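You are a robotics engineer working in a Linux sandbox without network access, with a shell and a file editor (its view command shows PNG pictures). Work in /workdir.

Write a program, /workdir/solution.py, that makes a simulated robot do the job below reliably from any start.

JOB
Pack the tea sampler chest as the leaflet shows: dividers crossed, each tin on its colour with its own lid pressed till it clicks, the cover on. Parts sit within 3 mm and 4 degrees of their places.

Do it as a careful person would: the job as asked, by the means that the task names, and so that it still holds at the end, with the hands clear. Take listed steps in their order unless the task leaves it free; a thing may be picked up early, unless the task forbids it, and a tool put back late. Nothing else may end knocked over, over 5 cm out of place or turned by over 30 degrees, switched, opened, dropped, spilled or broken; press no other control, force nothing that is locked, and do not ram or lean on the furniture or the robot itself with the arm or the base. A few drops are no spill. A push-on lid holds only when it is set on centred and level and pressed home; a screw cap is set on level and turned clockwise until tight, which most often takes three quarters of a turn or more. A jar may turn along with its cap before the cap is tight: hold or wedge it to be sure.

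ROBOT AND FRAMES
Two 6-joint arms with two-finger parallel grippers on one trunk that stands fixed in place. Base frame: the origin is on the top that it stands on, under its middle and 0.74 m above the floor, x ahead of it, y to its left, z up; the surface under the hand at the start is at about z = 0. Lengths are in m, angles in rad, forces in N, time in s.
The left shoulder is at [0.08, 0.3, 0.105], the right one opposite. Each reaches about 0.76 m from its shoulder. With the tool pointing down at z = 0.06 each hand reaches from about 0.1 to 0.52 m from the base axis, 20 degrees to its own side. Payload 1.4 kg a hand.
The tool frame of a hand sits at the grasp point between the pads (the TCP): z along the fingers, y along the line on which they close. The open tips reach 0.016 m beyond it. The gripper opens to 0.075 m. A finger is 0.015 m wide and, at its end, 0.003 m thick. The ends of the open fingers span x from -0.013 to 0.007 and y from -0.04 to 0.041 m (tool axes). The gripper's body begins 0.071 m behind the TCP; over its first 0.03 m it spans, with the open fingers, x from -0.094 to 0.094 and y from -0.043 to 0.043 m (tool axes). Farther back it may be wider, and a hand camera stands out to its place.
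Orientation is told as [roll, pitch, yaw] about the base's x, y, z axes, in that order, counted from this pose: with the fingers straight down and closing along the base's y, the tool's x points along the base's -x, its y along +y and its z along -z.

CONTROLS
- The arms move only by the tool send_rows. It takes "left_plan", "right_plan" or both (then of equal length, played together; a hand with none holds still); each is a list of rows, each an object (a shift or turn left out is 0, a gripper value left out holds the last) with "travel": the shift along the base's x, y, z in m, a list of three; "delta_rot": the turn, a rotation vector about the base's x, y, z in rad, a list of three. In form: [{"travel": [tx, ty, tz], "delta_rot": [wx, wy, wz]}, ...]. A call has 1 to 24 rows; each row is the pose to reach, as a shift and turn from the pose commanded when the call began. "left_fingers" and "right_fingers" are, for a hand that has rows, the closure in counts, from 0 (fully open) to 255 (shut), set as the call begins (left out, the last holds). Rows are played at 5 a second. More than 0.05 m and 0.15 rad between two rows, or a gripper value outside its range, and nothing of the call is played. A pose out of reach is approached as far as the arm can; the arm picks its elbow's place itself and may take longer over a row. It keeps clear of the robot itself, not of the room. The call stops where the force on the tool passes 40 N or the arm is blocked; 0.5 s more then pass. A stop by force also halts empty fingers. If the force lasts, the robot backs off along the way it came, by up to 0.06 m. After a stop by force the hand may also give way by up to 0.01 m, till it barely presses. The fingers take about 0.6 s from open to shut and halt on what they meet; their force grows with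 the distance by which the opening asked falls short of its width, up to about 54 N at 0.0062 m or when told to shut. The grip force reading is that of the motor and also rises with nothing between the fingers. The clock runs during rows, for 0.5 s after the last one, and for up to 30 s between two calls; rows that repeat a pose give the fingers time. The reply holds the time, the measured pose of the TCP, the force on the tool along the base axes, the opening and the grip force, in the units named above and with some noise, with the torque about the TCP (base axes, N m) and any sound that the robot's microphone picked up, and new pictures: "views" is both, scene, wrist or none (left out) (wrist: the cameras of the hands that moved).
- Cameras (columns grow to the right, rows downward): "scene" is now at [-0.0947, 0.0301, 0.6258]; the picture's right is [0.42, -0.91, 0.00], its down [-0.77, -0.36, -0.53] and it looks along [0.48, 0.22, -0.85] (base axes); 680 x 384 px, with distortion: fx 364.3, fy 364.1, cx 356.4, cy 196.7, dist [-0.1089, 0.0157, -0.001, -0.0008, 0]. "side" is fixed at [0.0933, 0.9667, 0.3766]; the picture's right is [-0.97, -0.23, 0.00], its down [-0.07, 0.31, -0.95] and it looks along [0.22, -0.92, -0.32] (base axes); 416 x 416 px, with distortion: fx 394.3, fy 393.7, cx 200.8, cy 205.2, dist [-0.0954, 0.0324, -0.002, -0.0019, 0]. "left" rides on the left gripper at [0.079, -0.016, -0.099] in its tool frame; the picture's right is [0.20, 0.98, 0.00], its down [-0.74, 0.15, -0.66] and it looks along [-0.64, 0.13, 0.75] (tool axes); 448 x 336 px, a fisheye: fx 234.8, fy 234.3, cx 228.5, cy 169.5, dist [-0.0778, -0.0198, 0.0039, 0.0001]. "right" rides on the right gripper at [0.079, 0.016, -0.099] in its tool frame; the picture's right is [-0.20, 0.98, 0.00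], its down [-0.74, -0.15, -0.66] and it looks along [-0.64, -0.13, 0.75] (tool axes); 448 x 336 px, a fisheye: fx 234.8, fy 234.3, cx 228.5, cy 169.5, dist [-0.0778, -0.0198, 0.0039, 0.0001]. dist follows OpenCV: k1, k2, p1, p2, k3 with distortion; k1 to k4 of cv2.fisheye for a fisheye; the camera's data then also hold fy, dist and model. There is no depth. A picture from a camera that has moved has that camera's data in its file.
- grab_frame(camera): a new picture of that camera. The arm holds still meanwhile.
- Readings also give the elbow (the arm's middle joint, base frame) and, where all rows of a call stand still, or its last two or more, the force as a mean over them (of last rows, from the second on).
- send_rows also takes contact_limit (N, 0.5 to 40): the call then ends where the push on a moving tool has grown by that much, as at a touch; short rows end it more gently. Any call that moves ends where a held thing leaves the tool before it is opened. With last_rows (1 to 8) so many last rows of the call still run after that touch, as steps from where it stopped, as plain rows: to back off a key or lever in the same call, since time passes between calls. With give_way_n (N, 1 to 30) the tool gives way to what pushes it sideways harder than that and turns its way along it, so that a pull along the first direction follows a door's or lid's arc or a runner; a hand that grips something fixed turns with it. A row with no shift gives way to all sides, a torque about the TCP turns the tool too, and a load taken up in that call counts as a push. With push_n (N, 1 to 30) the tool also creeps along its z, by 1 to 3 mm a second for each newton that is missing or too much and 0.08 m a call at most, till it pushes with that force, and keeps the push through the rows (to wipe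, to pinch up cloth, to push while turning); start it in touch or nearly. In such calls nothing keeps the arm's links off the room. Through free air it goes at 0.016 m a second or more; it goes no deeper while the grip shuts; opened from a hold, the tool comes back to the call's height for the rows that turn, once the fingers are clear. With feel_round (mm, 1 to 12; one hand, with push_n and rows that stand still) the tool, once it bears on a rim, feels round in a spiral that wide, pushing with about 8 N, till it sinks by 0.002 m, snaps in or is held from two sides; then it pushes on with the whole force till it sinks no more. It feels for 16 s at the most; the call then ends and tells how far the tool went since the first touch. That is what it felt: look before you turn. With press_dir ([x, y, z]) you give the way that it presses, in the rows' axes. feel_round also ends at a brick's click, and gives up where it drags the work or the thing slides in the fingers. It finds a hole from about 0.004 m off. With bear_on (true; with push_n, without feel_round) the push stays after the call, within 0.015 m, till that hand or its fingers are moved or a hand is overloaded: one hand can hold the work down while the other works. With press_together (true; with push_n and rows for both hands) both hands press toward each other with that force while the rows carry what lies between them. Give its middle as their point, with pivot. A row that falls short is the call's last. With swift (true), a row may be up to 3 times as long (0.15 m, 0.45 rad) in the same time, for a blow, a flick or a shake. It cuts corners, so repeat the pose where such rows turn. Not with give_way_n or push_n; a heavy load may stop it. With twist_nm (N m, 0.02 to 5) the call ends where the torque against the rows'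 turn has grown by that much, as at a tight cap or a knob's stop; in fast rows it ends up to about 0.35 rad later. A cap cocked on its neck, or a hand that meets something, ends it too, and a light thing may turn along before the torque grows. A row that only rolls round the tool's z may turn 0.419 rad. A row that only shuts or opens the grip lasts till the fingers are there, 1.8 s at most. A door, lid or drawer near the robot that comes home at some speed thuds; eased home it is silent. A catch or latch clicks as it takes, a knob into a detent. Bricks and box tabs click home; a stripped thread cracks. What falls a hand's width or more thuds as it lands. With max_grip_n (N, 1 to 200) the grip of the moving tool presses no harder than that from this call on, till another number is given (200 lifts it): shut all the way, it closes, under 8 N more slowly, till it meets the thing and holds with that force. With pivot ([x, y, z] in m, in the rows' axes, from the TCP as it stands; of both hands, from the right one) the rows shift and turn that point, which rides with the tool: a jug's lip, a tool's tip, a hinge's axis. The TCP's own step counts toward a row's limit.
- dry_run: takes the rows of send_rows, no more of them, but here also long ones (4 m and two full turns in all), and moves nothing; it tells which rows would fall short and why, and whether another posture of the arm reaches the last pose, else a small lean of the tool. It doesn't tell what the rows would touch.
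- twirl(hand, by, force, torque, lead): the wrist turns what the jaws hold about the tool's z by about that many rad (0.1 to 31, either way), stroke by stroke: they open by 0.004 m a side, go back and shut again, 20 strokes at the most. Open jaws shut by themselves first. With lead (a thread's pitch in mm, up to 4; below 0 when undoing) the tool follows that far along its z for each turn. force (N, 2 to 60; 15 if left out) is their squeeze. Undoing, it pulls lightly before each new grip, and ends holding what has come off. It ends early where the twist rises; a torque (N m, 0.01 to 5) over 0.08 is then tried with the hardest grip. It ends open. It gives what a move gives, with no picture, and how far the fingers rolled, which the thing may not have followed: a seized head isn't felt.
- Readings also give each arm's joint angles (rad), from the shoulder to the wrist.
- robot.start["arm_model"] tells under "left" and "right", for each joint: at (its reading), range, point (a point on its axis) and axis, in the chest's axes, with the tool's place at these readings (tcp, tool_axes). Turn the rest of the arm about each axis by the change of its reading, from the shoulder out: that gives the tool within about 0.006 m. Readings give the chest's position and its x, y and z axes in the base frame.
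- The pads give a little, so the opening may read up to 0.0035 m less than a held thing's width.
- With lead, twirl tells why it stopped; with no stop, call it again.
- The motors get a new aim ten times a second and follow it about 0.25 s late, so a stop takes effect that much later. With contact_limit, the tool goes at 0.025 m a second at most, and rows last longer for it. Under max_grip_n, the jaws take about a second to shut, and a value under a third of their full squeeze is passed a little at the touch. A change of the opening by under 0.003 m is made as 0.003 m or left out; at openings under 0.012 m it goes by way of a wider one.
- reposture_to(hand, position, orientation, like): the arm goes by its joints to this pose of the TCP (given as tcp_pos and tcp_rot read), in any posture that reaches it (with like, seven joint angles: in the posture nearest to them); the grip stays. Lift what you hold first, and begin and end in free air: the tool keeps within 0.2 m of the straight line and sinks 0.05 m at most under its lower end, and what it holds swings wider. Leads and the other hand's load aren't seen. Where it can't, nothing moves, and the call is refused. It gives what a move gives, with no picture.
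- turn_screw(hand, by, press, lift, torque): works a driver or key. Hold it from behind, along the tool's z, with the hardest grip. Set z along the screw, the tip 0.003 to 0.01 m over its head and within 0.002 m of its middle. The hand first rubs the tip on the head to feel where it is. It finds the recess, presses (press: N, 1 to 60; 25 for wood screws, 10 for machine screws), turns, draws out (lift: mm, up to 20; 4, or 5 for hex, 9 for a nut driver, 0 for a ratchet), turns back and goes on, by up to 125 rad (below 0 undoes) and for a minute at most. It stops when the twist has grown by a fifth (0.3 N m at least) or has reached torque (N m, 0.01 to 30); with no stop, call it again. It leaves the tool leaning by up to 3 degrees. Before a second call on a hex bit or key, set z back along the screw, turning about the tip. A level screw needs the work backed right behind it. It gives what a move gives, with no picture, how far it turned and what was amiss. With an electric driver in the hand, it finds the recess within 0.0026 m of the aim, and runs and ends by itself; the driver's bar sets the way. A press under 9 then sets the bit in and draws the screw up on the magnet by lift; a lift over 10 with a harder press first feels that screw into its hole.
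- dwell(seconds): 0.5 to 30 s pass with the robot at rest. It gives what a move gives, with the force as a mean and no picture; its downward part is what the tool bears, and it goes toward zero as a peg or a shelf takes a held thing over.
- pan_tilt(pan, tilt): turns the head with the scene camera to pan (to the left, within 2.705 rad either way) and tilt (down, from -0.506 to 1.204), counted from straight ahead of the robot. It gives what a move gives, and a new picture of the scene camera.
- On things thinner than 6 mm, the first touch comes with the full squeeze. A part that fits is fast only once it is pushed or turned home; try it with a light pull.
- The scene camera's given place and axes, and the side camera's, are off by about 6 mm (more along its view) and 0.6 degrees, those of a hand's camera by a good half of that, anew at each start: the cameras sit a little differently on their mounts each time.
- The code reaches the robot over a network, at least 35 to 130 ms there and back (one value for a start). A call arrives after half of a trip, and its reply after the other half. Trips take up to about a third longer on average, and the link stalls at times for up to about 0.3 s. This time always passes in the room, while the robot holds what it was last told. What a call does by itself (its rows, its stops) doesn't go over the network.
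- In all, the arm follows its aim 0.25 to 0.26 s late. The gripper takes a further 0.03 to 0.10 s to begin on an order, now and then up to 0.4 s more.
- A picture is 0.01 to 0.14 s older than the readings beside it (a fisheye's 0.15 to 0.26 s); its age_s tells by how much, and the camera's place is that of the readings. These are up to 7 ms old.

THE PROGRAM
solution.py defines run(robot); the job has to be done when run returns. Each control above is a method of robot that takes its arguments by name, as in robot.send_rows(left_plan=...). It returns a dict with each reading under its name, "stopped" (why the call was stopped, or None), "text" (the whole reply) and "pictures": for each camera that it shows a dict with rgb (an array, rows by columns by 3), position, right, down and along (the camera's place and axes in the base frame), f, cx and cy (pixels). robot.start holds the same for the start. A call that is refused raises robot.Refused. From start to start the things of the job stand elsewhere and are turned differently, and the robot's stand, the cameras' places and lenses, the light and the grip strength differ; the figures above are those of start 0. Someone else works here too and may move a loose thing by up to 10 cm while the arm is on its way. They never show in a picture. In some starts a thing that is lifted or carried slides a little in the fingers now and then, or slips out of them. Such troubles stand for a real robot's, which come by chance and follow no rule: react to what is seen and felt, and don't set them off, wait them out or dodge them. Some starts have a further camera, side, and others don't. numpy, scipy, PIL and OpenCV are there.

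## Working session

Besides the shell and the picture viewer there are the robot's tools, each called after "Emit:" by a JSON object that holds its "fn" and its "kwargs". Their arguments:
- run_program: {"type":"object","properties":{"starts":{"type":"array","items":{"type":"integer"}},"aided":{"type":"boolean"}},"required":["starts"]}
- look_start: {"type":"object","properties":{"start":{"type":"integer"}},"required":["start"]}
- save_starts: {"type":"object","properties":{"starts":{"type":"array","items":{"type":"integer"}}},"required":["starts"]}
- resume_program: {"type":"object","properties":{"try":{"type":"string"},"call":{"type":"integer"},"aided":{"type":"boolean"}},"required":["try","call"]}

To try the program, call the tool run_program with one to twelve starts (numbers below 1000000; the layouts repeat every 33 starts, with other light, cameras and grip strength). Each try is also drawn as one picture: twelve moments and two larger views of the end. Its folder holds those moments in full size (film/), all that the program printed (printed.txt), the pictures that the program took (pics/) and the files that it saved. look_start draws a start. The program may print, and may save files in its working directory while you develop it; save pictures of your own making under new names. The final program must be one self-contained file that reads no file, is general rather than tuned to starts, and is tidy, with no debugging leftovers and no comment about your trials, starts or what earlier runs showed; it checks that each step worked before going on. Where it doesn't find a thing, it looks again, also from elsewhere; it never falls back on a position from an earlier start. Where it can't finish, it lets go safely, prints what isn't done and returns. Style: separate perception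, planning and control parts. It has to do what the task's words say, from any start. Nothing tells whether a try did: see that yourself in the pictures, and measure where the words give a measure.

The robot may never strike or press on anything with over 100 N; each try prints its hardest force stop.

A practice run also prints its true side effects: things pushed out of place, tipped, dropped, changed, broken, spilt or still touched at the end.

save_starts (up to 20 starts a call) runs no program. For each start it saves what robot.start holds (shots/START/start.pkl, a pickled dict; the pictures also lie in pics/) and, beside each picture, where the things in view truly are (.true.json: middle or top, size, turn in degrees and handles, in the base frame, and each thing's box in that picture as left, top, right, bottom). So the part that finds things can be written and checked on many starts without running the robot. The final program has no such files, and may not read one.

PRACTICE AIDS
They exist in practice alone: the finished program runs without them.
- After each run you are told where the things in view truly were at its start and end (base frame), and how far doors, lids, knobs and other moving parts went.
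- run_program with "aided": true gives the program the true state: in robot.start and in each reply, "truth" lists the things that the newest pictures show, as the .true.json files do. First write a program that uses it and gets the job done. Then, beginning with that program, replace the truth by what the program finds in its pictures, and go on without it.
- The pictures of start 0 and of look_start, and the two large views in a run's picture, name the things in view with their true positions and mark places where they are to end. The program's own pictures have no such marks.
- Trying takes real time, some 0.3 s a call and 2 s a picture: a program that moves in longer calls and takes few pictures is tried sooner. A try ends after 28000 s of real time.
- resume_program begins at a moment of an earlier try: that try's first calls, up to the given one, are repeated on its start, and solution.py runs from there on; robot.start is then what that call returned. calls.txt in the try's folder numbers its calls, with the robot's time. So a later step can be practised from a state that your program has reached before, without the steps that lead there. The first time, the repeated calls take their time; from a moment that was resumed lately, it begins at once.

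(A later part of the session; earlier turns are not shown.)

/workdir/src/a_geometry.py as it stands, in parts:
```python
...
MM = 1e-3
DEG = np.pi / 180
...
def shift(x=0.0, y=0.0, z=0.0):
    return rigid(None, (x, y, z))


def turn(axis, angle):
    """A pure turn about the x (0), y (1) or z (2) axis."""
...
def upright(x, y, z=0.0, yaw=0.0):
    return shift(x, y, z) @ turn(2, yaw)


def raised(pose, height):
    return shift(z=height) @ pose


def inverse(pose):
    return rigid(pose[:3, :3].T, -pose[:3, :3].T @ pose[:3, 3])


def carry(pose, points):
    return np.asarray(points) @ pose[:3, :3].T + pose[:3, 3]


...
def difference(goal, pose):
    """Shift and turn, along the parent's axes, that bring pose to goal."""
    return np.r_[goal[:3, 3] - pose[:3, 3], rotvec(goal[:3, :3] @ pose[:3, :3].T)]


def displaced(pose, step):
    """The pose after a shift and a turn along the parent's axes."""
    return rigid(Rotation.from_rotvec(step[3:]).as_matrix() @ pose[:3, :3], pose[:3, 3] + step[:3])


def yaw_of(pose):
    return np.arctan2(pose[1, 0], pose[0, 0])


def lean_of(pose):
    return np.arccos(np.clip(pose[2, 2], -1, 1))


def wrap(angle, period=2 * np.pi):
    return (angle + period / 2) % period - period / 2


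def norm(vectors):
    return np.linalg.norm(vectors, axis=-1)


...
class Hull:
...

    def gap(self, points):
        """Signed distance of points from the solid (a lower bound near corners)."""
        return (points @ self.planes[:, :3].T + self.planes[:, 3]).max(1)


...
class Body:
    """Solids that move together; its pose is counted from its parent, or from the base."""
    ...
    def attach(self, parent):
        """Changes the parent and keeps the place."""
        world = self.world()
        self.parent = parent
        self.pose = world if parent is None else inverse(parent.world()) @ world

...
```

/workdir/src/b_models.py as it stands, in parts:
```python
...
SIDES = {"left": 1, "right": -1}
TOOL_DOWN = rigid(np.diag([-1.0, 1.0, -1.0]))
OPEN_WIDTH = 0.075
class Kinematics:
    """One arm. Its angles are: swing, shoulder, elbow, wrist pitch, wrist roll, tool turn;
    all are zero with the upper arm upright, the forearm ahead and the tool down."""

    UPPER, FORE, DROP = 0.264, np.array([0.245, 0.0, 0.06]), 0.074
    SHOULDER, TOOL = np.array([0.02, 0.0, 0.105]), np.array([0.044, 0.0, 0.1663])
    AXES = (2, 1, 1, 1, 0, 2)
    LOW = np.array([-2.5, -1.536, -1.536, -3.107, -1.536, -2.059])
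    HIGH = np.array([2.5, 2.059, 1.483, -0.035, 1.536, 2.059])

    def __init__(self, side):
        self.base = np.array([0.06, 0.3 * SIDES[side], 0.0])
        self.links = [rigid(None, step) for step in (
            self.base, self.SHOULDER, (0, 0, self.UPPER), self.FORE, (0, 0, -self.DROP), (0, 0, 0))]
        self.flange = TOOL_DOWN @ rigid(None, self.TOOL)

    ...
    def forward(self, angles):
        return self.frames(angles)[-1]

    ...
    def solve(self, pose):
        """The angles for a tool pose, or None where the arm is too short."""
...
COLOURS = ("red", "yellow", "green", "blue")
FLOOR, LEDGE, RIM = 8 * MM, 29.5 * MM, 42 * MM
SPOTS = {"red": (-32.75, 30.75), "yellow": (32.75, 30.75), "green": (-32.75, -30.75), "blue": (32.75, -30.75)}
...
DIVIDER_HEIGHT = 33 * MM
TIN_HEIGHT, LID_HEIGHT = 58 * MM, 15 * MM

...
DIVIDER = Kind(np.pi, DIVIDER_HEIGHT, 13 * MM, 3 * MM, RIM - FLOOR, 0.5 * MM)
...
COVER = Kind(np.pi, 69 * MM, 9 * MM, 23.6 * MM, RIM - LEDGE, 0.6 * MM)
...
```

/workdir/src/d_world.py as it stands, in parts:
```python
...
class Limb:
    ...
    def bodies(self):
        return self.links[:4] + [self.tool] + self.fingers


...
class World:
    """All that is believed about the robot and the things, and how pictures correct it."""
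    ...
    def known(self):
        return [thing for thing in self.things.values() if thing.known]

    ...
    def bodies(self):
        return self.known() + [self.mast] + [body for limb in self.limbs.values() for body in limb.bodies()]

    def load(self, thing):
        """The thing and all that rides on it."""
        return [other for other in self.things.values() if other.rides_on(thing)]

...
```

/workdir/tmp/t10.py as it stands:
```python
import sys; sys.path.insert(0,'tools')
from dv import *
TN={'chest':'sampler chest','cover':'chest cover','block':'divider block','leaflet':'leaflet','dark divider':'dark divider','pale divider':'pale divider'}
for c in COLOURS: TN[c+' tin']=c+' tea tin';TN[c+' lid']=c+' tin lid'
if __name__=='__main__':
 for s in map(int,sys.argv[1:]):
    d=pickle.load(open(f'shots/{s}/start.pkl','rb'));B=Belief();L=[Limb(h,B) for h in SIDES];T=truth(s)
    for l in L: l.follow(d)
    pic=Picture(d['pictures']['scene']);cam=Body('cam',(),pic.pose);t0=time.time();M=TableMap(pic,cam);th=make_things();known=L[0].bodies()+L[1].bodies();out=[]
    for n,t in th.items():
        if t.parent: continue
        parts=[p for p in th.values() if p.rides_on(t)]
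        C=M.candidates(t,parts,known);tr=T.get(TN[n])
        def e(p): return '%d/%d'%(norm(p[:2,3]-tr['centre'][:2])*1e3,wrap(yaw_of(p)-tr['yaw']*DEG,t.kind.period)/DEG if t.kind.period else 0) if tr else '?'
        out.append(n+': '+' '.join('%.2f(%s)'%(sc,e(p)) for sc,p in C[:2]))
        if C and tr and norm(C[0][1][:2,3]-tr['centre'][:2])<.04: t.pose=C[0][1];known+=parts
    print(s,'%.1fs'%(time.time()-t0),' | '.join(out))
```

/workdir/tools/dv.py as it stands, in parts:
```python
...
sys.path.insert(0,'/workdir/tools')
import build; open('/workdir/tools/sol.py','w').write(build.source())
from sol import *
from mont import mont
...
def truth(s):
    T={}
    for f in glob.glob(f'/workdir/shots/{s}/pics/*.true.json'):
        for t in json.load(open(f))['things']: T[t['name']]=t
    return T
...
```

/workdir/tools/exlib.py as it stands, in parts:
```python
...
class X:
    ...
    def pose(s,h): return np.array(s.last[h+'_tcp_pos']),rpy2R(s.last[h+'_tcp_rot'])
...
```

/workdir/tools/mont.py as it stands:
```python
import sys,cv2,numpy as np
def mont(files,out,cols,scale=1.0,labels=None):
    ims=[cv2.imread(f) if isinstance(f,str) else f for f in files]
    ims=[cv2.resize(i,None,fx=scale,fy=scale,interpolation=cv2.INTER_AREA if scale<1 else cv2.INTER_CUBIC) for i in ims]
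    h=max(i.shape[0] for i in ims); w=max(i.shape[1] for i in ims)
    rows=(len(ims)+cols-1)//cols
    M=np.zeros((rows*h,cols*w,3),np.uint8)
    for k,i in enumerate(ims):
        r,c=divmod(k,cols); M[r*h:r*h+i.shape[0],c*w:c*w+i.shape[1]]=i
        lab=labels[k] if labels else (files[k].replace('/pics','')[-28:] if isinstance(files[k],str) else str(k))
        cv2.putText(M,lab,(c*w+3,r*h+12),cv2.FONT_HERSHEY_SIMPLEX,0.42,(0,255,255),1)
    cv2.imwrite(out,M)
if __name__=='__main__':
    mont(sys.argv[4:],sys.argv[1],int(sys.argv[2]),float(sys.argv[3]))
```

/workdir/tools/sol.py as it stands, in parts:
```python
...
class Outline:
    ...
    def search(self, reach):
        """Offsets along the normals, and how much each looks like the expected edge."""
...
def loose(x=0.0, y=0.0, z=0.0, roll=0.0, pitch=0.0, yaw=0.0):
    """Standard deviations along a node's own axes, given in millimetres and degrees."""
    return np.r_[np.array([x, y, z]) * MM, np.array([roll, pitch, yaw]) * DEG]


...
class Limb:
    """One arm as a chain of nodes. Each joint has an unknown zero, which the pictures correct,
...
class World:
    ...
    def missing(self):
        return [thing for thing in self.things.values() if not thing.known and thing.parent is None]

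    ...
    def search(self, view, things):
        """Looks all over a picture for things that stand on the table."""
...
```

View /workdir/tmp/m.png

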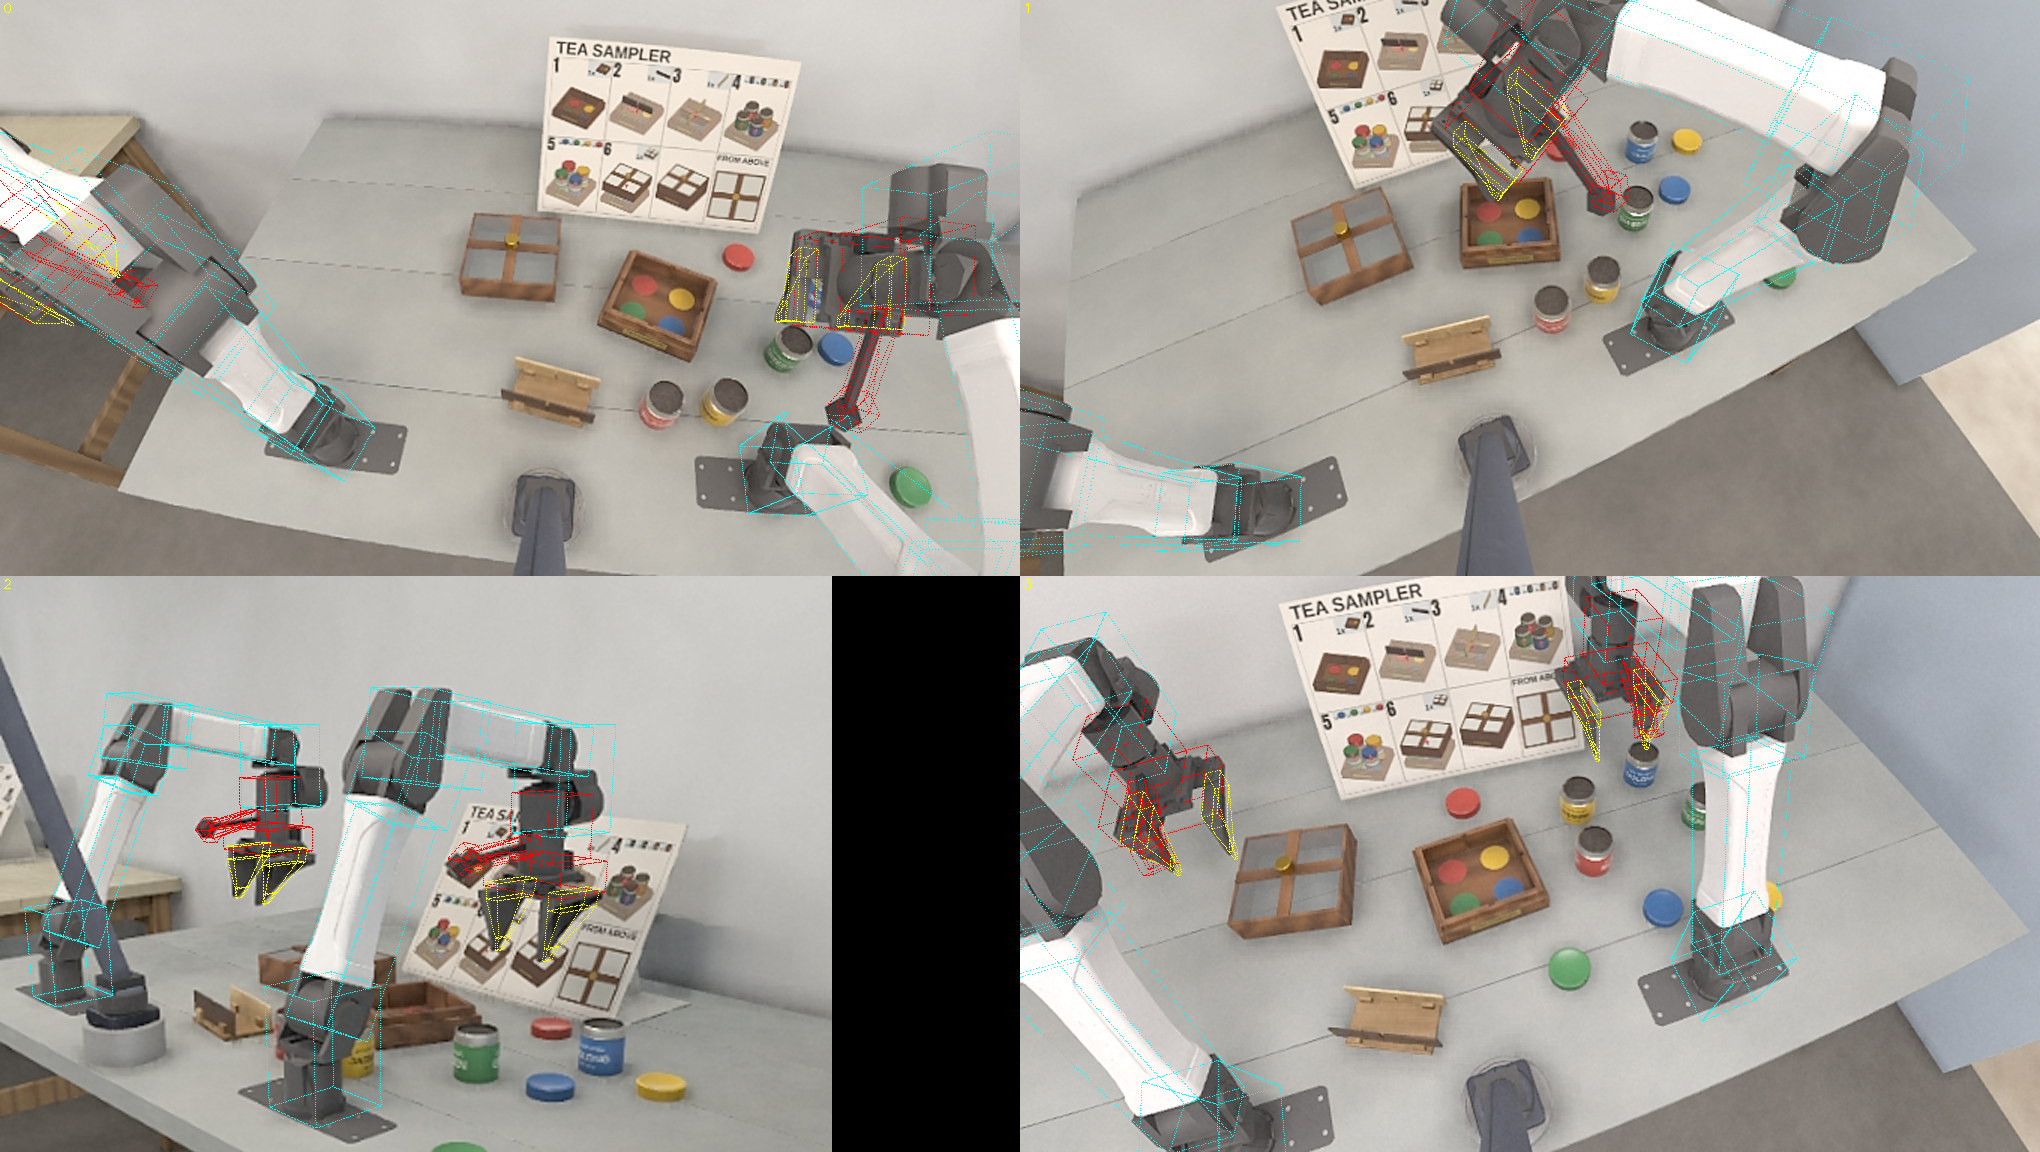

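```bash
cd /workdir; cat > src/e_planning.py <<'E'
# ======================================================================================
# Planning: seats, holds and routes
# ======================================================================================

PAD = shift(1.5 * MM, 0, 13 * MM)
TRAVEL_HEIGHT = 0.085


def stance(position, heading, tilt, roll=0.0):
    """The tool's pose with its pads at a position and its fingers leaning toward a heading."""
    return upright(*position, heading) @ turn(0, roll) @ turn(1, -tilt) @ TOOL_DOWN @ inverse(PAD)


def packing_order(things):
    """The leaflet's steps: each thing with its seat."""
    chest = things["chest"]
    steps = [("dark divider", shift(z=FLOOR), chest), ("pale divider", upright(0, 0, FLOOR, np.pi / 2), chest)]
    steps += [(colour + " tin", shift(*np.array(SPOTS[colour]) * MM, FLOOR), chest) for colour in COLOURS]
    steps += [(colour + " lid", shift(z=LID_SEAT), things[colour + " tin"]) for colour in COLOURS]
    steps += [("cover", shift(z=LEDGE), chest)]
    return [(things[name], Body("seat", (), pose, parent)) for name, pose, parent in steps]


def open_width(thing):
    """The opening with which the fingers come down round a thing."""
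    return min(thing.kind.grip_width + 22 * MM, OPEN_WIDTH)


def release_width(thing):
    return thing.kind.grip_width + 11 * MM


def straight(start, goal, step=0.02):
    """Poses along a straight line, without the start."""
    change = difference(goal, start)
    count = int(max(norm(change[:3]) / step, norm(change[3:]) / 0.1)) + 1
    return [displaced(start, change * (index + 1) / count) for index in range(count)]


@dataclass(order=True)
class Station:
    """The tool's pose in which a thing is taken or left, and how far it can rise from there."""
    cost: float = np.inf
    rise: float = 0.0
    turn: float = 0.0


@dataclass
class Plan:
    """Which arm takes a thing, and how: the hold is the tool's pose in the thing's frame."""
    cost: float = np.inf
    side: str = None
    hold: np.ndarray = None
    rise: float = 0.0


class Planner:
    """Chooses holds and routes that the arms reach with room to spare."""

    TILTS = np.array([0, 10, 20, 30, 40, 50]) * DEG
    LEAST_ROOM, LEAST_GAP, GOOD_GAP, GOOD_COST = 0.06, 1 * MM, 12 * MM, 12.0

    def __init__(self, world):
        self.world = world

    def room(self, side, pose):
        limb = self.world.limbs[side]
        angles = limb.kinematics.solve(pose)
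        return limb.kinematics.room(None if angles is None else angles - limb.offsets())

    def gaps(self, side, pose, width, without=None, load=None):
        """For each obstacle, the room to spare round the hand at a pose and round its load."""
        limb = self.world.limbs[side]
        frames = limb.kinematics.frames(limb.kinematics.solve(pose))
        fine = [carry(pose @ shift(0, sign * width / 2), finger.points) for finger, sign in zip(limb.fingers, (1, -1))]
        if load is not None:
            fine.append(carry(pose @ load.pose, load.points))
        groups = [np.vstack(fine), carry(pose, limb.tool.points),
                  np.vstack([carry(frames[index], limb.links[index].points) for index in (2, 3)])]
        points, group = np.vstack(groups), np.repeat(np.arange(3), [len(members) for members in groups])
        margin = np.array([0, 8, 15])[group] * MM
        gaps = [(thing.gap(points) - margin).min() for thing in self.world.known() if thing not in (without, load)]
        others = [self.world.mast] + [body for other in self.world.limbs.values() if other is not limb
                                      for body in other.bodies()]
        gaps += [body.gap(points).min() - 10 * MM for body in others]
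        gaps += [limb.links[index].gap(points[group < 2], frames[index]).min() - 6 * MM for index in (0, 1)]
        return np.array(gaps + [(points[:, 2] - margin)[group > 0].min()])

    def station(self, side, thing, pose, hold, width):
        """The best of the turns in which a thing looks the same at a pose, for this hold."""
        full_rise, options = max(TRAVEL_HEIGHT - pose[2, 3], thing.kind.entry + 0.02), []
        for angle in np.arange(0, 2 * np.pi - 0.01, thing.kind.period or 15 * DEG):
            low = pose @ turn(2, angle) @ hold
            room = self.room(side, low)
            for shortfall in (0, 0.015, 0.03) if room > self.LEAST_ROOM else ():
                least = min(room, self.room(side, raised(low, full_rise - shortfall)))
                if least > self.LEAST_ROOM:
                    roll, spin = self.world.limbs[side].kinematics.solve(low)[4:]
                    cost = (max(0, 0.3 - least) / 0.2) ** 2 + shortfall / 0.015 + (spin / 2) ** 2 + (roll / 0.7) ** 2
                    options.append(Station(cost, full_rise - shortfall, angle))
                    break
        best = Station()
        for option in sorted(options):
            if option.cost < best.cost:
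                low = pose @ turn(2, option.turn) @ hold
                gaps = np.minimum(self.gaps(side, low, width, thing), self.gaps(side, raised(low, option.rise), width, thing))
                if gaps.min() > self.LEAST_GAP:
                    option.cost += ((np.maximum(self.GOOD_GAP - gaps, 0) / (7 * MM)) ** 2).sum()
                    best = min(best, option)
        return best

    def holds(self, thing):
        """The ways to hold a thing, each with what it costs in itself."""
        headings = np.arange(0, np.pi - 0.01, 15 * DEG) if thing.kind is COVER else (0,)
        offsets = {-0.028: 0, 0.028: 1.5, -0.045: 1, 0.045: 3} if thing.kind is DIVIDER else {0: 0}
        for tilt, heading, offset in itertools.product(self.TILTS, headings, offsets):
            yield (offsets[offset] + ((tilt - 15 * DEG) / (15 * DEG)) ** 2,
                   stance((offset, 0, thing.kind.height - thing.kind.grip_depth), heading, tilt))

    def direct(self, thing, start, goal):
        """The best way for one arm to bring a thing from one pose to another."""
        best = Plan()
        for (cost, hold), side in itertools.product(sorted(self.holds(thing), key=lambda pair: pair[0]), SIDES):
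            if cost < best.cost:
                taking = self.station(side, thing, start, hold, open_width(thing))
                if cost + taking.cost < best.cost:
                    total = cost + taking.cost + self.station(side, thing, goal, hold, release_width(thing)).cost
                    if total < best.cost:
                        best = Plan(total, side, turn(2, taking.turn) @ hold, taking.rise)
        return best

    def free_spots(self, thing):
        """Seats on the table between the arms where a thing can wait, the roomiest first."""
        grid = np.array(list(itertools.product(np.arange(0.14, 0.43, 0.02), np.arange(-0.24, 0.25, 0.02), [0.01])))
        others = [other for other in self.world.known() if other is not thing] + [self.world.mast]
        reach = norm(thing.points[:, :2]).max()
        ring = np.array([[np.cos(angle), np.sin(angle), 0] for angle in np.arange(0, 2 * np.pi, 20 * DEG)])
        points = (grid[:, None] + np.vstack([ring * reach, ring * reach / 2])).reshape(-1, 3)
        spare = np.min([other.gap(points) for other in others], axis=0).reshape(len(grid), -1).min(1)
        merit = np.where(spare > 0.015, np.minimum(spare, 0.04) - 0.1 * norm(grid[:, :2] - [0.27, 0]), -np.inf)
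        while np.isfinite(merit.max()):
            x, y, _ = grid[merit.argmax()]
            merit[norm(grid[:, :2] - [x, y]) < 0.05] = -np.inf
            yield Body("spot", (), upright(x, y, 0, yaw_of(thing.world())))

    def transfer(self, thing, seat):
        """How to take a thing, and where to bring it: to its seat, or to where the other arm gets it."""
        best, target = self.direct(thing, thing.world(), seat.world()), seat
        cost = best.cost
        if cost > self.GOOD_COST and thing.kind is not DIVIDER:
            for spot in itertools.islice(self.free_spots(thing), 4):
                first = self.direct(thing, thing.world(), spot.world())
                second = self.direct(thing, spot.world(), seat.world()).cost if first.cost < cost else np.inf
                if first.cost + second + 3 < cost:
                    best, target, cost = first, spot, first.cost + second + 3
        return best, target

    def route(self, side, goal, width):
        """Poses from where the tool is to a goal, round the arm's base and over all things."""
        limb = self.world.limbs[side]
        load, base = self.world.held(side), limb.kinematics.base

        def coordinates(pose):
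            frame = pose @ PAD @ TOOL_DOWN
            x, y, z = frame[:3, 3] - base
            heading, roll, pitch = Rotation.from_matrix(frame[:3, :3]).as_euler("ZXY")
            return np.array([np.hypot(x, y), np.arctan2(y, x), z, wrap(heading - np.arctan2(y, x)), -pitch, roll])

        def pose_at(radius, swing, z, heading, tilt, roll):
            return stance(base + [radius * np.cos(swing), radius * np.sin(swing), z], swing + heading, tilt, roll)

        ends = [coordinates(limb.tool.world()), coordinates(goal)]
        level = TRAVEL_HEIGHT + (load.kind.height - load.kind.grip_depth if load else 0.005)
        needed = min(self.GOOD_GAP, *(self.gaps(side, pose_at(*end), width, load=load).min() - MM for end in ends))
        best, best_gap = None, min(0, needed)
        for (near, far), extra in itertools.product(((0, 1), (0.22, 0.46), (0.27, 0.36)), (0, 0.025, 0.05, -0.015)):
            vias = [np.r_[np.clip(end[0], near, far), end[1], max(end[2], level + extra), end[3:]] for end in ends]
            corners, poses = [ends[0], *vias, ends[1]], []
            for a, b in zip(corners, corners[1:]):
                change = (b - a) * [1, max(a[0], b[0]), 1, 1, 1, 1]
                count = int(max(norm(change[:3]) / 0.03, (norm(change[3:]) + abs(b - a)[1]) / 0.11) + 0.9)
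                poses += [pose_at(*(a + (b - a) * (index + 1) / count)) for index in range(count)]
            poses.append(goal)
            if min(self.room(side, pose) for pose in poses) > 0.02:
                gap = min(self.gaps(side, pose, width, load=load).min() for pose in poses)
                if gap >= needed:
                    return poses
                if gap > best_gap:
                    best, best_gap = poses, gap
        return best


E
python3 - <<'E'
def sub(f,a,b):
    s=open(f).read(); assert s.count(a)==1,(f,a,s.count(a)); open(f,'w').write(s.replace(a,b))
sub('src/a_geometry.py','''    def gap(self, points):
        local = carry(inverse(self.world()), points)
''','''    def gap(self, points, pose=None):
        """Signed distance of points from the body, where it stands or at another pose."""
        local = carry(inverse(self.world() if pose is None else pose), points)
''')
sub('src/b_models.py',"TIN_HEIGHT, LID_HEIGHT = 58 * MM, 15 * MM","TIN_HEIGHT, LID_HEIGHT, LID_SEAT = 58 * MM, 15 * MM, 45 * MM")
sub('src/b_models.py',"[-2.5, -1.536, -1.536, -3.107","[-2.5, -1.536, -1.1, -3.107")
sub('src/d_world.py','''    def load(self, thing):''','''    def held(self, side):
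        return next((thing for thing in self.things.values() if thing.parent is self.limbs[side].tool), None)

    def load(self, thing):''')
E
cat > tmp/p1.py <<'E'
import sys; sys.path[:0]=['tools','tmp']
from dv import *
from t10 import TN
REST={"left":(1.3,-.15,.1,-.45,0,0),"right":(0,-.75,.55,-.35,0,0)}
def pose_arm(W,side,q):
    l=W.limbs[side];l.read=np.array(q,float)
    for link,ax,a in zip(l.links,Kinematics.AXES,q): link.pose=turn(ax,a)
def world(s):
    d=pickle.load(open(f'shots/{s}/start.pkl','rb'));W=World(d);T=truth(s)
    for n,t in W.things.items():
        t.known=True
        if t.parent is None:
            tr=T[TN[n]];t.pose=upright(*tr['centre'][:2],0,tr['yaw']*DEG)
    for h in SIDES: pose_arm(W,h,REST[h])
    return W
if __name__=='__main__':
 for s in map(int,sys.argv[1:]):
    W=world(s);P=Planner(W);out=[];t0=time.time()
    for thing,seat in packing_order(W.things):
        for leg in range(3):
            plan,target=P.transfer(thing,seat)
            if plan.side is None: out.append('%s:NONE'%thing.name);break
            h=plan.side;l=W.limbs[h];K=l.kinematics;low=thing.world()@plan.hold;flag=''
            r=P.route(h,raised(low,plan.rise),open_width(thing));flag+='' if r else '!a'
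            pose_arm(W,h,K.solve(low));thing.attach(l.tool);pose_arm(W,h,K.solve(raised(low,plan.rise)))
            st=P.station(h,thing,target.world(),plan.hold,release_width(thing));low2=target.world()@turn(2,st.turn)@plan.hold
            r=P.route(h,raised(low2,st.rise),thing.kind.grip_width);flag+='' if r else '!b'
            thing.parent,thing.pose=target.parent,target.pose;pose_arm(W,h,K.solve(raised(low2,st.rise)))
            r=P.route(h,K.forward(REST[h]),.075);flag+='' if r else '!c';pose_arm(W,h,REST[h])
            out.append('%s%s%d/%.0f%s%s'%(thing.name[0]+thing.name.split()[-1][0],h[0].upper(),round(180-lean_of(plan.hold)/DEG),plan.cost,'' if target is seat else '>',flag))
            if target is seat: break
    print(s,'%.0fs'%(time.time()-t0),' '.join(out),flush=True)
E
python3 tmp/p1.py 0 2 4 6 8 10 12 14 16 18 20 22 24 26 28 30 32 > tmp/o1 & sleep 2; python3 tmp/p1.py 1 3 5 7 9 11 13 15 17 19 21 23 25 27 29 31 > tmp/o2; wait; sort -n tmp/o1 tmp/o2
```

```text
0 5s ddL10/2 pdL10/3 rtL10/2 ytL10/2 gtL40/6 btL20/3 rlL10/1 ylL20/2 glL10/1 blL20/2 ccL20/0
1 4s ddL20/3 pdL10/2 rtL20/2 ytR30/3 gtL10/2 btL20/4 rlL30/2 ylR20/1 glR30/2 blR20/1 ccL20/0
2 5s ddR30/2 pdL10/3 rtR20/2 ytL20/2 gtL10/2 btR30/4 rlL20/1 ylR20/1 glR10/1 blR20/1 ccL20/0
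3 4s ddR10/1 pdR20/1 rtR10/2 ytR10/4 gtR10/2 btR20/3 rlR10/1 ylR20/1 glR10/1 blR20/1 ccR30/1
4 6s ddR40/4 pdL10/3 rtL20/2 ytR20/2 gtL10/2 btR20/3!b rlL10/1 ylL20/1 glR20/1 blR20/1 ccL20/0
5 5s ddL10/4 pdL20/2 rtL20/2 ytL20/2 gtR20/2 btR20/3 rlR20/1 ylL10/1 glR20/1 blR10/2 ccL20/0
6 4s ddL10/2 pdL20/2 rtL10/2 ytR20/2 gtL20/2 btR20/4 rlL10/1 ylL10/1 glR30/2 blL10/1 ccL20/0
7 4s ddL10/3 pdL10/2 rtR40/7 ytL0/5 gtR30/4 btR40/7 rlL10/1 ylL10/1 glL20/1 blL20/1 ccL20/0
8 7s ddL10/2 pdL20/2 rtL20/3 ytL10/2 green tin:NONE btR30/4 rlL40/4 ylL20/1 green lid:NONE blL10/1 ccL20/0
9 4s ddL10/2 pdR30/2 rtR10/2 ytR20/3 gtR20/2 btL20/3 rlR20/1 ylR30/2 glR0/4 blR10/1 ccL20/0
10 4s ddL10/1 pdL20/2 rtL10/2 ytL10/2 gtL30/4 btL20/3 rlL20/1 ylR40/5 glL10/1 blL20/1 ccL20/1
11 8s ddL10/2 pdL10/2 rtL20/2 ytL10/3 gtR10/1> gtL10/2 btL10/3 rlR30/4 ylR30/2 glL20/1 blL10/1 ccL20/0
12 4s ddL10/2 pdL10/3 rtR20/2 ytL10/2 gtR20/2 btR20/3 rlR20/1 ylR20/1 glR10/1 blR10/1 ccL20/1
13 5s ddL10/2 pdL20/2 rtL20/2 ytL20/2 gtL10/2 btR30/4 rlL20/1 ylL20/1 glR30/2 blL20/1 ccL20/0
14 5s ddL10/3 pdL10/2 rtL20/2 ytL30/4 gtL20/2 btL10/3 rlL10/1 ylL30/2 glR30/3 blL30/3 ccL20/0
15 4s ddR30/3 pdL10/3 rtR20/2 ytL10/2 gtR20/3 btL10/3 rlL20/1 ylR20/1 glR20/1 blR30/3 ccL20/0
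16 5s ddR30/3 pdR20/2 rtR10/2 ytR10/2 gtL20/3 btR30/6 rlR20/1 ylR20/1 glR10/1 blR20/1 ccL20/0
17 5s dark divider:NONE pdL10/3 rtL10/2 ytL10/1 gtL20/2 btR20/3 rlR30/2 ylL20/1 glR20/1 blL10/1 ccL20/1
18 7s ddL10/4 pdL10/2 rtL10/2 ytR30/3 gtL20/2 btR20/3 rlR0/3> rlL10/1 ylR20/1 glR20/1 blL20/1 ccL20/0
19 5s ddL0/5 pdL20/2 rtL10/2 ytR30/3 gtR30/3 btL10/3 rlR20/1 ylR20/1 glR20/1 blR20/1 ccL20/0
20 3s ddL50/12 pale divider:NONE rtR40/5 ytR30/3 gtL30/3 btL30/3 rlL40/4 ylR30/2 glL30/2 blL20/2 cover:NONE
21 4s ddL10/3 pdL10/2 rtL10/2 ytR20/2 gtR30/3 btR40/6 rlL20/1 ylR20/1 glL20/1 blR20/1 ccL20/0
22 5s ddL0/4 pdL20/2 rtR30/3 ytL20/2 gtL10/2 btL20/3 rlL10/1 ylL10/1 glL10/1 blL20/1 ccL20/1
23 4s ddL10/2 pdL10/2 rtL10/2 ytR30/3 gtR20/4 btL20/3 rlL20/1 ylL10/2 glR20/1 blR30/3 ccL20/0
24 5s ddL10/3 pdL20/2 rtL10/2 ytL10/4 gtL10/2 btL20/3 rlL10/1 ylL20/1 glL20/2 blL20/1 ccL20/0
25 5s ddL10/1 pdR20/1 rtR20/2 ytR10/2 gtR10/2 btR20/3 rlR20/1 ylR10/1 glR10/1 blR0/4 ccL20/0
26 5s ddR10/1 pdR20/1 rtR10/2 ytR10/2 gtR20/2 btR0/7 rlR10/1 ylR20/1 glR10/1 blR20/1 ccR30/1
27 5s ddL10/4 pdL10/3 rtR20/2 ytL10/2 gtL20/2 btL20/4 rlL20/1 ylR20/1 glR30/2 blR20/2 ccL20/0
28 5s ddL10/2 pdL10/2 rtL10/2 ytL20/2 gtR20/2 btR20/4 rlL10/1 ylL40/5 glL20/1 blL10/1 ccL20/0
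29 5s ddR20/1 pdR20/2 rtR20/2 ytL10/2 gtR20/2 btL20/3 rlR20/1 ylL20/1 glR20/1 blL20/2 ccL20/0
30 5s ddL10/3 pdL10/2 rtR20/2 ytR20/2 gtR20/2 btR20/3 rlR20/1 ylL20/1 glL20/1 blL10/1 ccL20/0
31 5s dark divider:NONE pdL10/3 rtR30/3 ytL10/2 gtL20/2 btL20/3 rlR30/2 ylL20/1 glR40/5 blL30/2 ccL20/0
32 5s ddL10/2 pdL20/2 rtL30/5 ytL0/6 gtL10/2 btL10/3 rlL40/4 ylL10/1 glL20/1 blR20/1 ccL20/0
```

```bash
cd /workdir; cat > src/f_control.py <<'E'
# ======================================================================================
# Control: moving the arms
# ======================================================================================

class Setback(Exception):
    """A step did not work out."""


class Arm:
    """Moves one arm to true poses, allowing for the friction and the play in its joints."""

    LAG = np.array([4.5, 11, 8, 7, 6.5, 6.5]) * 1e-3
    STILL = 1e-3

    def __init__(self, robot, world, side):
        self.robot, self.world, self.side, self.limb = robot, world, side, world.limbs[side]
        self.kinematics = self.limb.kinematics
        self.command, self.sag = self.limb.read, np.zeros(6)

    def pose(self):
        return self.limb.tool.world()

    def rows(self, commands):
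        origin = self.kinematics.forward(self.command)
        steps = [difference(self.kinematics.forward(command), origin) for command in commands]
        return [{"travel": step[:3].tolist(), "delta_rot": step[3:].tolist()} for step in steps]

    def send(self, commands, **options):
        """Plays joint commands as rows."""
        for first in range(0, len(commands), 24):
            part = commands[first:first + 24]
            reply = self.robot.send_rows(**{self.side + "_plan": self.rows(part)}, **options)
            self.world.follow(reply)
            self.command = part[-1]
            if reply["stopped"]:
                self.command = self.limb.read + self.sag
                raise Setback(f"the {self.side} arm was stopped: {reply['stopped']}")
        return reply

    def commands(self, poses):
        """Joint commands that lead the tool through poses, and the way that each joint moves last."""
        angles, way, commands = self.limb.angles(), np.zeros(6), [self.command]
        for pose in poses:
            target = self.kinematics.solve(pose)
            if target is None:
                raise Setback(f"a pose is out of the {self.side} arm's reach")
            moves = np.abs(target - angles) > self.STILL
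            way, angles = np.where(moves, np.sign(target - angles), way), np.where(moves, target, angles)
            ahead = target - self.limb.offsets() + self.sag + way * (self.LAG + Limb.PLAY)
            commands.append(np.where(moves, ahead, commands[-1]))
        return commands[1:], way

    def follow(self, poses, free=True, **options):
        """Moves through poses; in free air it learns how far the joints sag."""
        commands, way = self.commands(poses)
        reply = self.send(commands + commands[-1:], **options)
        if free:
            self.sag += 0.4 * np.abs(way) * (self.command - self.limb.read - way * self.LAG - self.sag)
        return reply

    def line(self, goal, step=0.02, **options):
        return self.follow(straight(self.pose(), goal, step), **options)

    def home(self, goal, point, tolerance):
        """Comes down on a goal again and again, until a point of the tool is close enough to it."""
        for attempt in range(8):
            miss = carry(goal, point) - carry(self.pose(), point)
            say('    home', attempt, miss / MM)  # DEV
            if norm(miss * [1, 1, 0.4]) < tolerance * (1 + 0.15 * attempt):
                return
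            above = raised(goal, 4 * MM)
            self.follow(straight(self.pose(), above) + straight(above, goal, 2.1 * MM))

    def fingers(self, width):
        """The option that sets the opening."""
        return {self.side + "_fingers": int(round(255 * (1 - width / OPEN_WIDTH)))}

    def wait(self, rows=1, **options):
        return self.send([self.command] * rows, **options)


E
cat > src/g_task.py <<'E'
# ======================================================================================
# Control: the job
# ======================================================================================

REST = {"left": (1.3, -0.15, 0.1, -0.45, 0, 0), "right": (0, -0.75, 0.55, -0.35, 0, 0)}
LOOKOUTS = [(None, None, (0.1, 0.98)), ("right", (0.6, -0.3, 0.25, -0.45, 0, 0), (-0.45, 1.1))]


class Packer:
    def __init__(self, robot):
        self.robot, self.world = robot, World(robot.start)
        self.planner = Planner(self.world)
        self.arms = {side: Arm(robot, self.world, side) for side in SIDES}

    def see(self, reply, names):
        self.world.follow(reply)
        for name in names:
            view = self.world.observe(name, reply["pictures"][name])
            self.world.search(view, self.world.missing() if name == "scene" else [])
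        return view

    def look(self, arm, scene=False):
        reply = arm.wait(views="both" if scene else "wrist")
        return self.see(reply, ["scene"] * scene + [arm.side])

    def travel(self, arm, goal, width=None):
        route = self.planner.route(arm.side, goal, max(arm.limb.width, width or 0))
        if route is None:
            raise Setback(f"no free way for the {arm.side} arm")
        arm.follow(route, **({} if width is None else arm.fingers(width)))

    def rest(self, arm):
        if np.abs(arm.limb.read - REST[arm.side]).max() > 0.15:
            self.travel(arm, arm.kinematics.forward(REST[arm.side]))

    def survey(self):
        for side, angles, (pan, tilt) in LOOKOUTS:
            for arm in self.arms.values():
                if arm.side != side:
                    self.rest(arm)
            if side:
                self.travel(self.arms[side], self.arms[side].kinematics.forward(angles))
            self.see(self.robot.pan_tilt(pan=pan, tilt=tilt), ["scene"])
            if not self.world.missing():
                break

    def take(self, arm, thing, plan):
        self.travel(arm, raised(thing.world() @ plan.hold, plan.rise), open_width(thing))
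        self.look(arm)
        arm.line(raised(thing.world() @ plan.hold, thing.kind.grip_depth + 0.012))
        self.look(arm)
        arm.line(thing.world() @ plan.hold, 0.008)
        arm.home(thing.world() @ plan.hold, PAD[:3, 3], 1.2 * MM)
        self.look(arm)
        say('  grip miss', difference(thing.world() @ plan.hold, arm.pose()) / [MM, MM, MM, DEG, DEG, DEG])
        reply = arm.wait(4, **arm.fingers(0))
        say('  width', reply[arm.side + '_width'], reply[arm.side + '_grasp_force'])
        self.world.put(thing, arm.limb.tool, inverse(arm.pose()) @ thing.world(), loose(1, 1, 0.7, 1, 1, 1))
        arm.line(raised(arm.pose(), plan.rise), 0.012, free=False)
        self.look(arm)

    def put(self, arm, thing, seat):
        station = self.planner.station(arm.side, thing, seat.world(), inverse(thing.pose), release_width(thing))

        def goal(height):
            return raised(seat.world() @ turn(2, station.turn) @ inverse(thing.pose), height)

        def miss():
            return difference(seat.world() @ turn(2, station.turn), thing.world()) / [MM, MM, MM, DEG, DEG, DEG]

        self.travel(arm, goal(station.rise))
        self.look(arm, True)
        arm.line(goal(thing.kind.entry + 0.008))
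        self.look(arm)
        say('  miss', miss())
        for _ in range(4):
            arm.home(goal(thing.kind.entry + 0.002), thing.pose[:3, 3], thing.kind.play)
            self.look(arm)
            say('  miss', miss())
            if norm(miss()[:2]) * MM < 1.3 * thing.kind.play:
                break
        start = arm.pose()
        reply = arm.line(raised(start, miss()[2] * MM - 0.004), 0.004, free=False)
        say('  down', miss(), reply[arm.side + '_ft_force'], reply.get('sound'))
        self.look(arm)
        say('  seen', miss())
        arm.wait(3, **arm.fingers(release_width(thing)))
        self.world.put(thing, seat.parent, inverse(seat.parent.world()) @ thing.world(), loose(1, 1, 1.5, 1, 1, 1))
        arm.line(raised(arm.pose(), 0.05))
        self.look(arm)
        say('  left', miss())

    def run(self):
        self.see(self.robot.start, ["scene"])
        self.survey()
        for thing, seat in packing_order(self.world.things):
            plan, target = self.planner.transfer(thing, seat)
            say(thing.name, plan.side, round(180 - lean_of(plan.hold) / DEG), round(plan.cost, 1))
            for arm in self.arms.values():
                if arm.side != plan.side:
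                    self.rest(arm)
            self.take(self.arms[plan.side], thing, plan)
            self.put(self.arms[plan.side], thing, target)


def run(robot):
    Packer(robot).run()
E
cat > tools/devlog.py <<'E'
import pickle, time, traceback
np.set_printoptions(precision=1, suppress=True, linewidth=170)
LOG = {'looks': [], 'calls': [], 'lines': []}
def say(*a):
    s = ' '.join(str(x) for x in a); LOG['lines'].append('[%d/%d] ' % (len(LOG['calls']), len(LOG['looks'])) + s)
def nodes_of(W):
    N = dict(W.things); N['hc'] = W.head_camera; N['head'] = W.head_camera.parent
    for h, l in W.limbs.items():
        for i in range(6): N[f'{h}z{i}'] = l.zeros[i]; N[f'{h}l{i}'] = l.links[i]
        N[h + 'tool'] = l.tool; N[h + 'seat'] = l.camera.parent; N[h + 'f0'], N[h + 'f1'] = l.fingers
    return N
def snapshot(W):
    N = nodes_of(W); name = {id(v): k for k, v in N.items()}
    return dict(nodes={k: (v.pose.copy(), name.get(id(v.parent)), {a: b for a, b in vars(v).items() if isinstance(b, (bool, int))}) for k, v in N.items()},
                co=[(name[id(n)], int(a)) for n, a in W.belief.coordinates], cov=W.belief.covariance.copy(),
                limbs={h: (l.read, l.slack, l.width) for h, l in W.limbs.items()})
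def restore(W, S):
    N = nodes_of(W)
    for k, (p, par, flags) in S['nodes'].items():
        N[k].pose = p; N[k].parent = N[par] if par else None; vars(N[k]).update(flags)
    W.belief.coordinates = [(N[n], a) for n, a in S['co']]; W.belief.covariance = S['cov']
    for h, l in W.limbs.items(): l.read, l.slack, l.width = S['limbs'][h]
    return W
class Recorder:
    def __init__(s, robot): s.robot = robot; s.start = robot.start; s.Refused = robot.Refused; LOG['start'] = robot.start
    def __getattr__(s, name):
        def call(**kw):
            r = getattr(s.robot, name)(**kw); LOG['calls'].append((name, kw, r))
            extra = [l for l in r['text'].split('\n') if l and not l.startswith(('left_', 'right_', 'chest ', 'head pan', 't:', 'truth')) and 'joints allow' not in l]
            if extra and name != 'dry_run': say('      TEXT', ' | '.join(extra)[:400])
            return r
        return call
def short(n): return ''.join(w[0] for w in n.split()) if ' ' in n else n[:3]
def hook():
    plain = World.observe
    def observe(W, name, shot, *a, **k):
        before = snapshot(W); v = plain(W, name, shot, *a, **k)
        LOG['looks'].append((name, shot, before, len(LOG['calls']), snapshot(W)))
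        say('      look', name, ' '.join('%s%s%d/%d' % (short(t.name), '=' if f.accepted else '!', f.found, f.expected) for t, f in v.fits.items() if f.expected))
        return v
    World.observe = observe
    return plain
_run = run
def run(robot):
    plain = hook(); t0 = time.process_time()
    try: _run(Recorder(robot))
    except Exception: say(traceback.format_exc()); print(traceback.format_exc()[-600:])
    World.observe = plain
    open('notes.txt', 'w').write('\n'.join(LOG['lines']) + '\n'); pickle.dump(LOG, open('log.pkl', 'wb'))
    print('calls', len(LOG['calls']), 'looks', len(LOG['looks']), 'cpu %.0f' % (time.process_time() - t0), 't', LOG['calls'][-1][2].get('t'))
E
cat > tools/build.py <<'E'
import glob,sys,re
def source(dev=True):
    s=''.join(open(f).read() for f in sorted(glob.glob('/workdir/src/[a-y]_*.py')))
    if not dev: s=''.join(l for l in s.splitlines(True) if '# DEV' not in l)
    return s.rstrip()+'\n'+('\n\n'+open('/workdir/tools/devlog.py').read() if dev else '')
if __name__=='__main__':
    mode=sys.argv[1] if len(sys.argv)>1 else 'dev'
    if mode=='final': open('/workdir/solution.py','w').write(source(False))
    else: open('/workdir/solution.py','w').write(source()+''.join('\n\n'+open(f).read() for f in sys.argv[1:]))
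E
python3 - <<'E'
s=open('/workdir/tools/dv.py').read()
s=s.replace("import build; open('/workdir/tools/sol.py','w').write(build.source())\nfrom sol import *","import build,types\nsol=types.ModuleType('sol');sys.modules['sol']=sol;_src=build.source();open('/workdir/tools/sol.py','w').write(_src);exec(compile(_src,'/workdir/tools/sol.py','exec'),sol.__dict__)\nfrom sol import *")
open('/workdir/tools/dv.py','w').write(s)
E
python3 tools/build.py; python3 tmp/p1.py 30
```

```text
30 4s ddL10/3 pdL10/2 rtR20/2 ytR20/2 gtR20/2 btR20/3 rlR20/1 ylL20/1 glL20/1 blL10/1 ccL20/0
```

Emit:
{"fn": "run_program", "kwargs": {"starts": [30], "aided": true}}

```text
start 30: the program ran to its end; ended at 543 s after 353 calls; force stops 0; side effects: sampler cover is still touched; picture: runs/012_start30/film.png
truly, at the start (base frame, m): sampler chest middle [0.31, 0.046, 0.021], turned -88.0 degrees; dark divider middle [0.202, 0.259, 0.025], turned -74.0 degrees; pale divider middle [0.252, 0.273, 0.025], turned -74.0 degrees; red tea tin middle [0.425, -0.125, 0.029], turned -147.0 degrees; yellow tea tin middle [0.292, -0.315, 0.029], turned -3.0 degrees; green tea tin middle [0.505, -0.311, 0.029], turned -154.0 degrees; blue tea tin middle [0.312, -0.113, 0.029], turned -140.0 degrees; chest cover middle [0.424, 0.252, 0.035], turned -86.0 degrees; red tin lid middle [0.207, -0.21, 0.008], turned 150.0 degrees; yellow tin lid middle [0.455, 0.094, 0.008], turned 119.0 degrees; green tin lid middle [0.144, 0.083, 0.008], turned -87.0 degrees; blue tin lid middle [0.092, -0.087, 0.008], turned -158.0 degrees; divider block middle [0.227, 0.266, 0.01], turned -74.0 degrees; leaflet middle [0.637, 0.123, 0.133], turned -96.0 degrees
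truly, at the end (base frame, m): sampler chest middle [0.31, 0.046, 0.021], turned -88.0 degrees; dark divider middle [0.31, 0.046, 0.025], turned -88.0 degrees; pale divider middle [0.311, 0.047, 0.025], turned 2.0 degrees; red tea tin middle [0.34, 0.084, 0.037], turned -117.0 degrees; yellow tea tin middle [0.344, 0.01, 0.037], turned 50.0 degrees; green tea tin middle [0.278, 0.078, 0.037], turned -122.0 degrees; blue tea tin middle [0.28, 0.012, 0.037], turned -124.0 degrees; chest cover middle [0.134, -0.123, 0.042], turned -110.0 degrees; red tin lid middle [0.34, 0.085, 0.064], turned -162.0 degrees; yellow tin lid middle [0.344, 0.01, 0.064], turned 79.0 degrees; green tin lid middle [0.278, 0.078, 0.064], turned -115.0 degrees; blue tin lid middle [0.28, 0.012, 0.064], turned -172.0 degrees; divider block middle [0.223, 0.266, 0.01], turned -75.0 degrees
^^^^^^^^^^^^^^^^^^^^^^^^^^^^^^^^^^^^^^^^^
  File "solution.py", line 1245, in home
    self.follow(straight(self.pose(), above) + straight(above, goal, 2.1 * MM))
    ~~~~~~~~~~~^^^^^^^^^^^^^^^^^^^^^^^^^^^^^^^^^^^^^^^^^^^^^^^^^^^^^^^^^^^^^^^^
  File "solution.py", line 1229, in follow
    reply = self.send(commands + commands[-1:], **options)
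  File "solution.py", line 1210, in send
    raise Setback(f"the {self.side} arm was stopped: {reply['stopped']}")
<run_path>.Setback: the left arm was stopped: stopped in row 4 (left hand): the arm was blocked; the commanded pose is now the measured one

calls 353 looks 126 cpu 53 t 542.6
```

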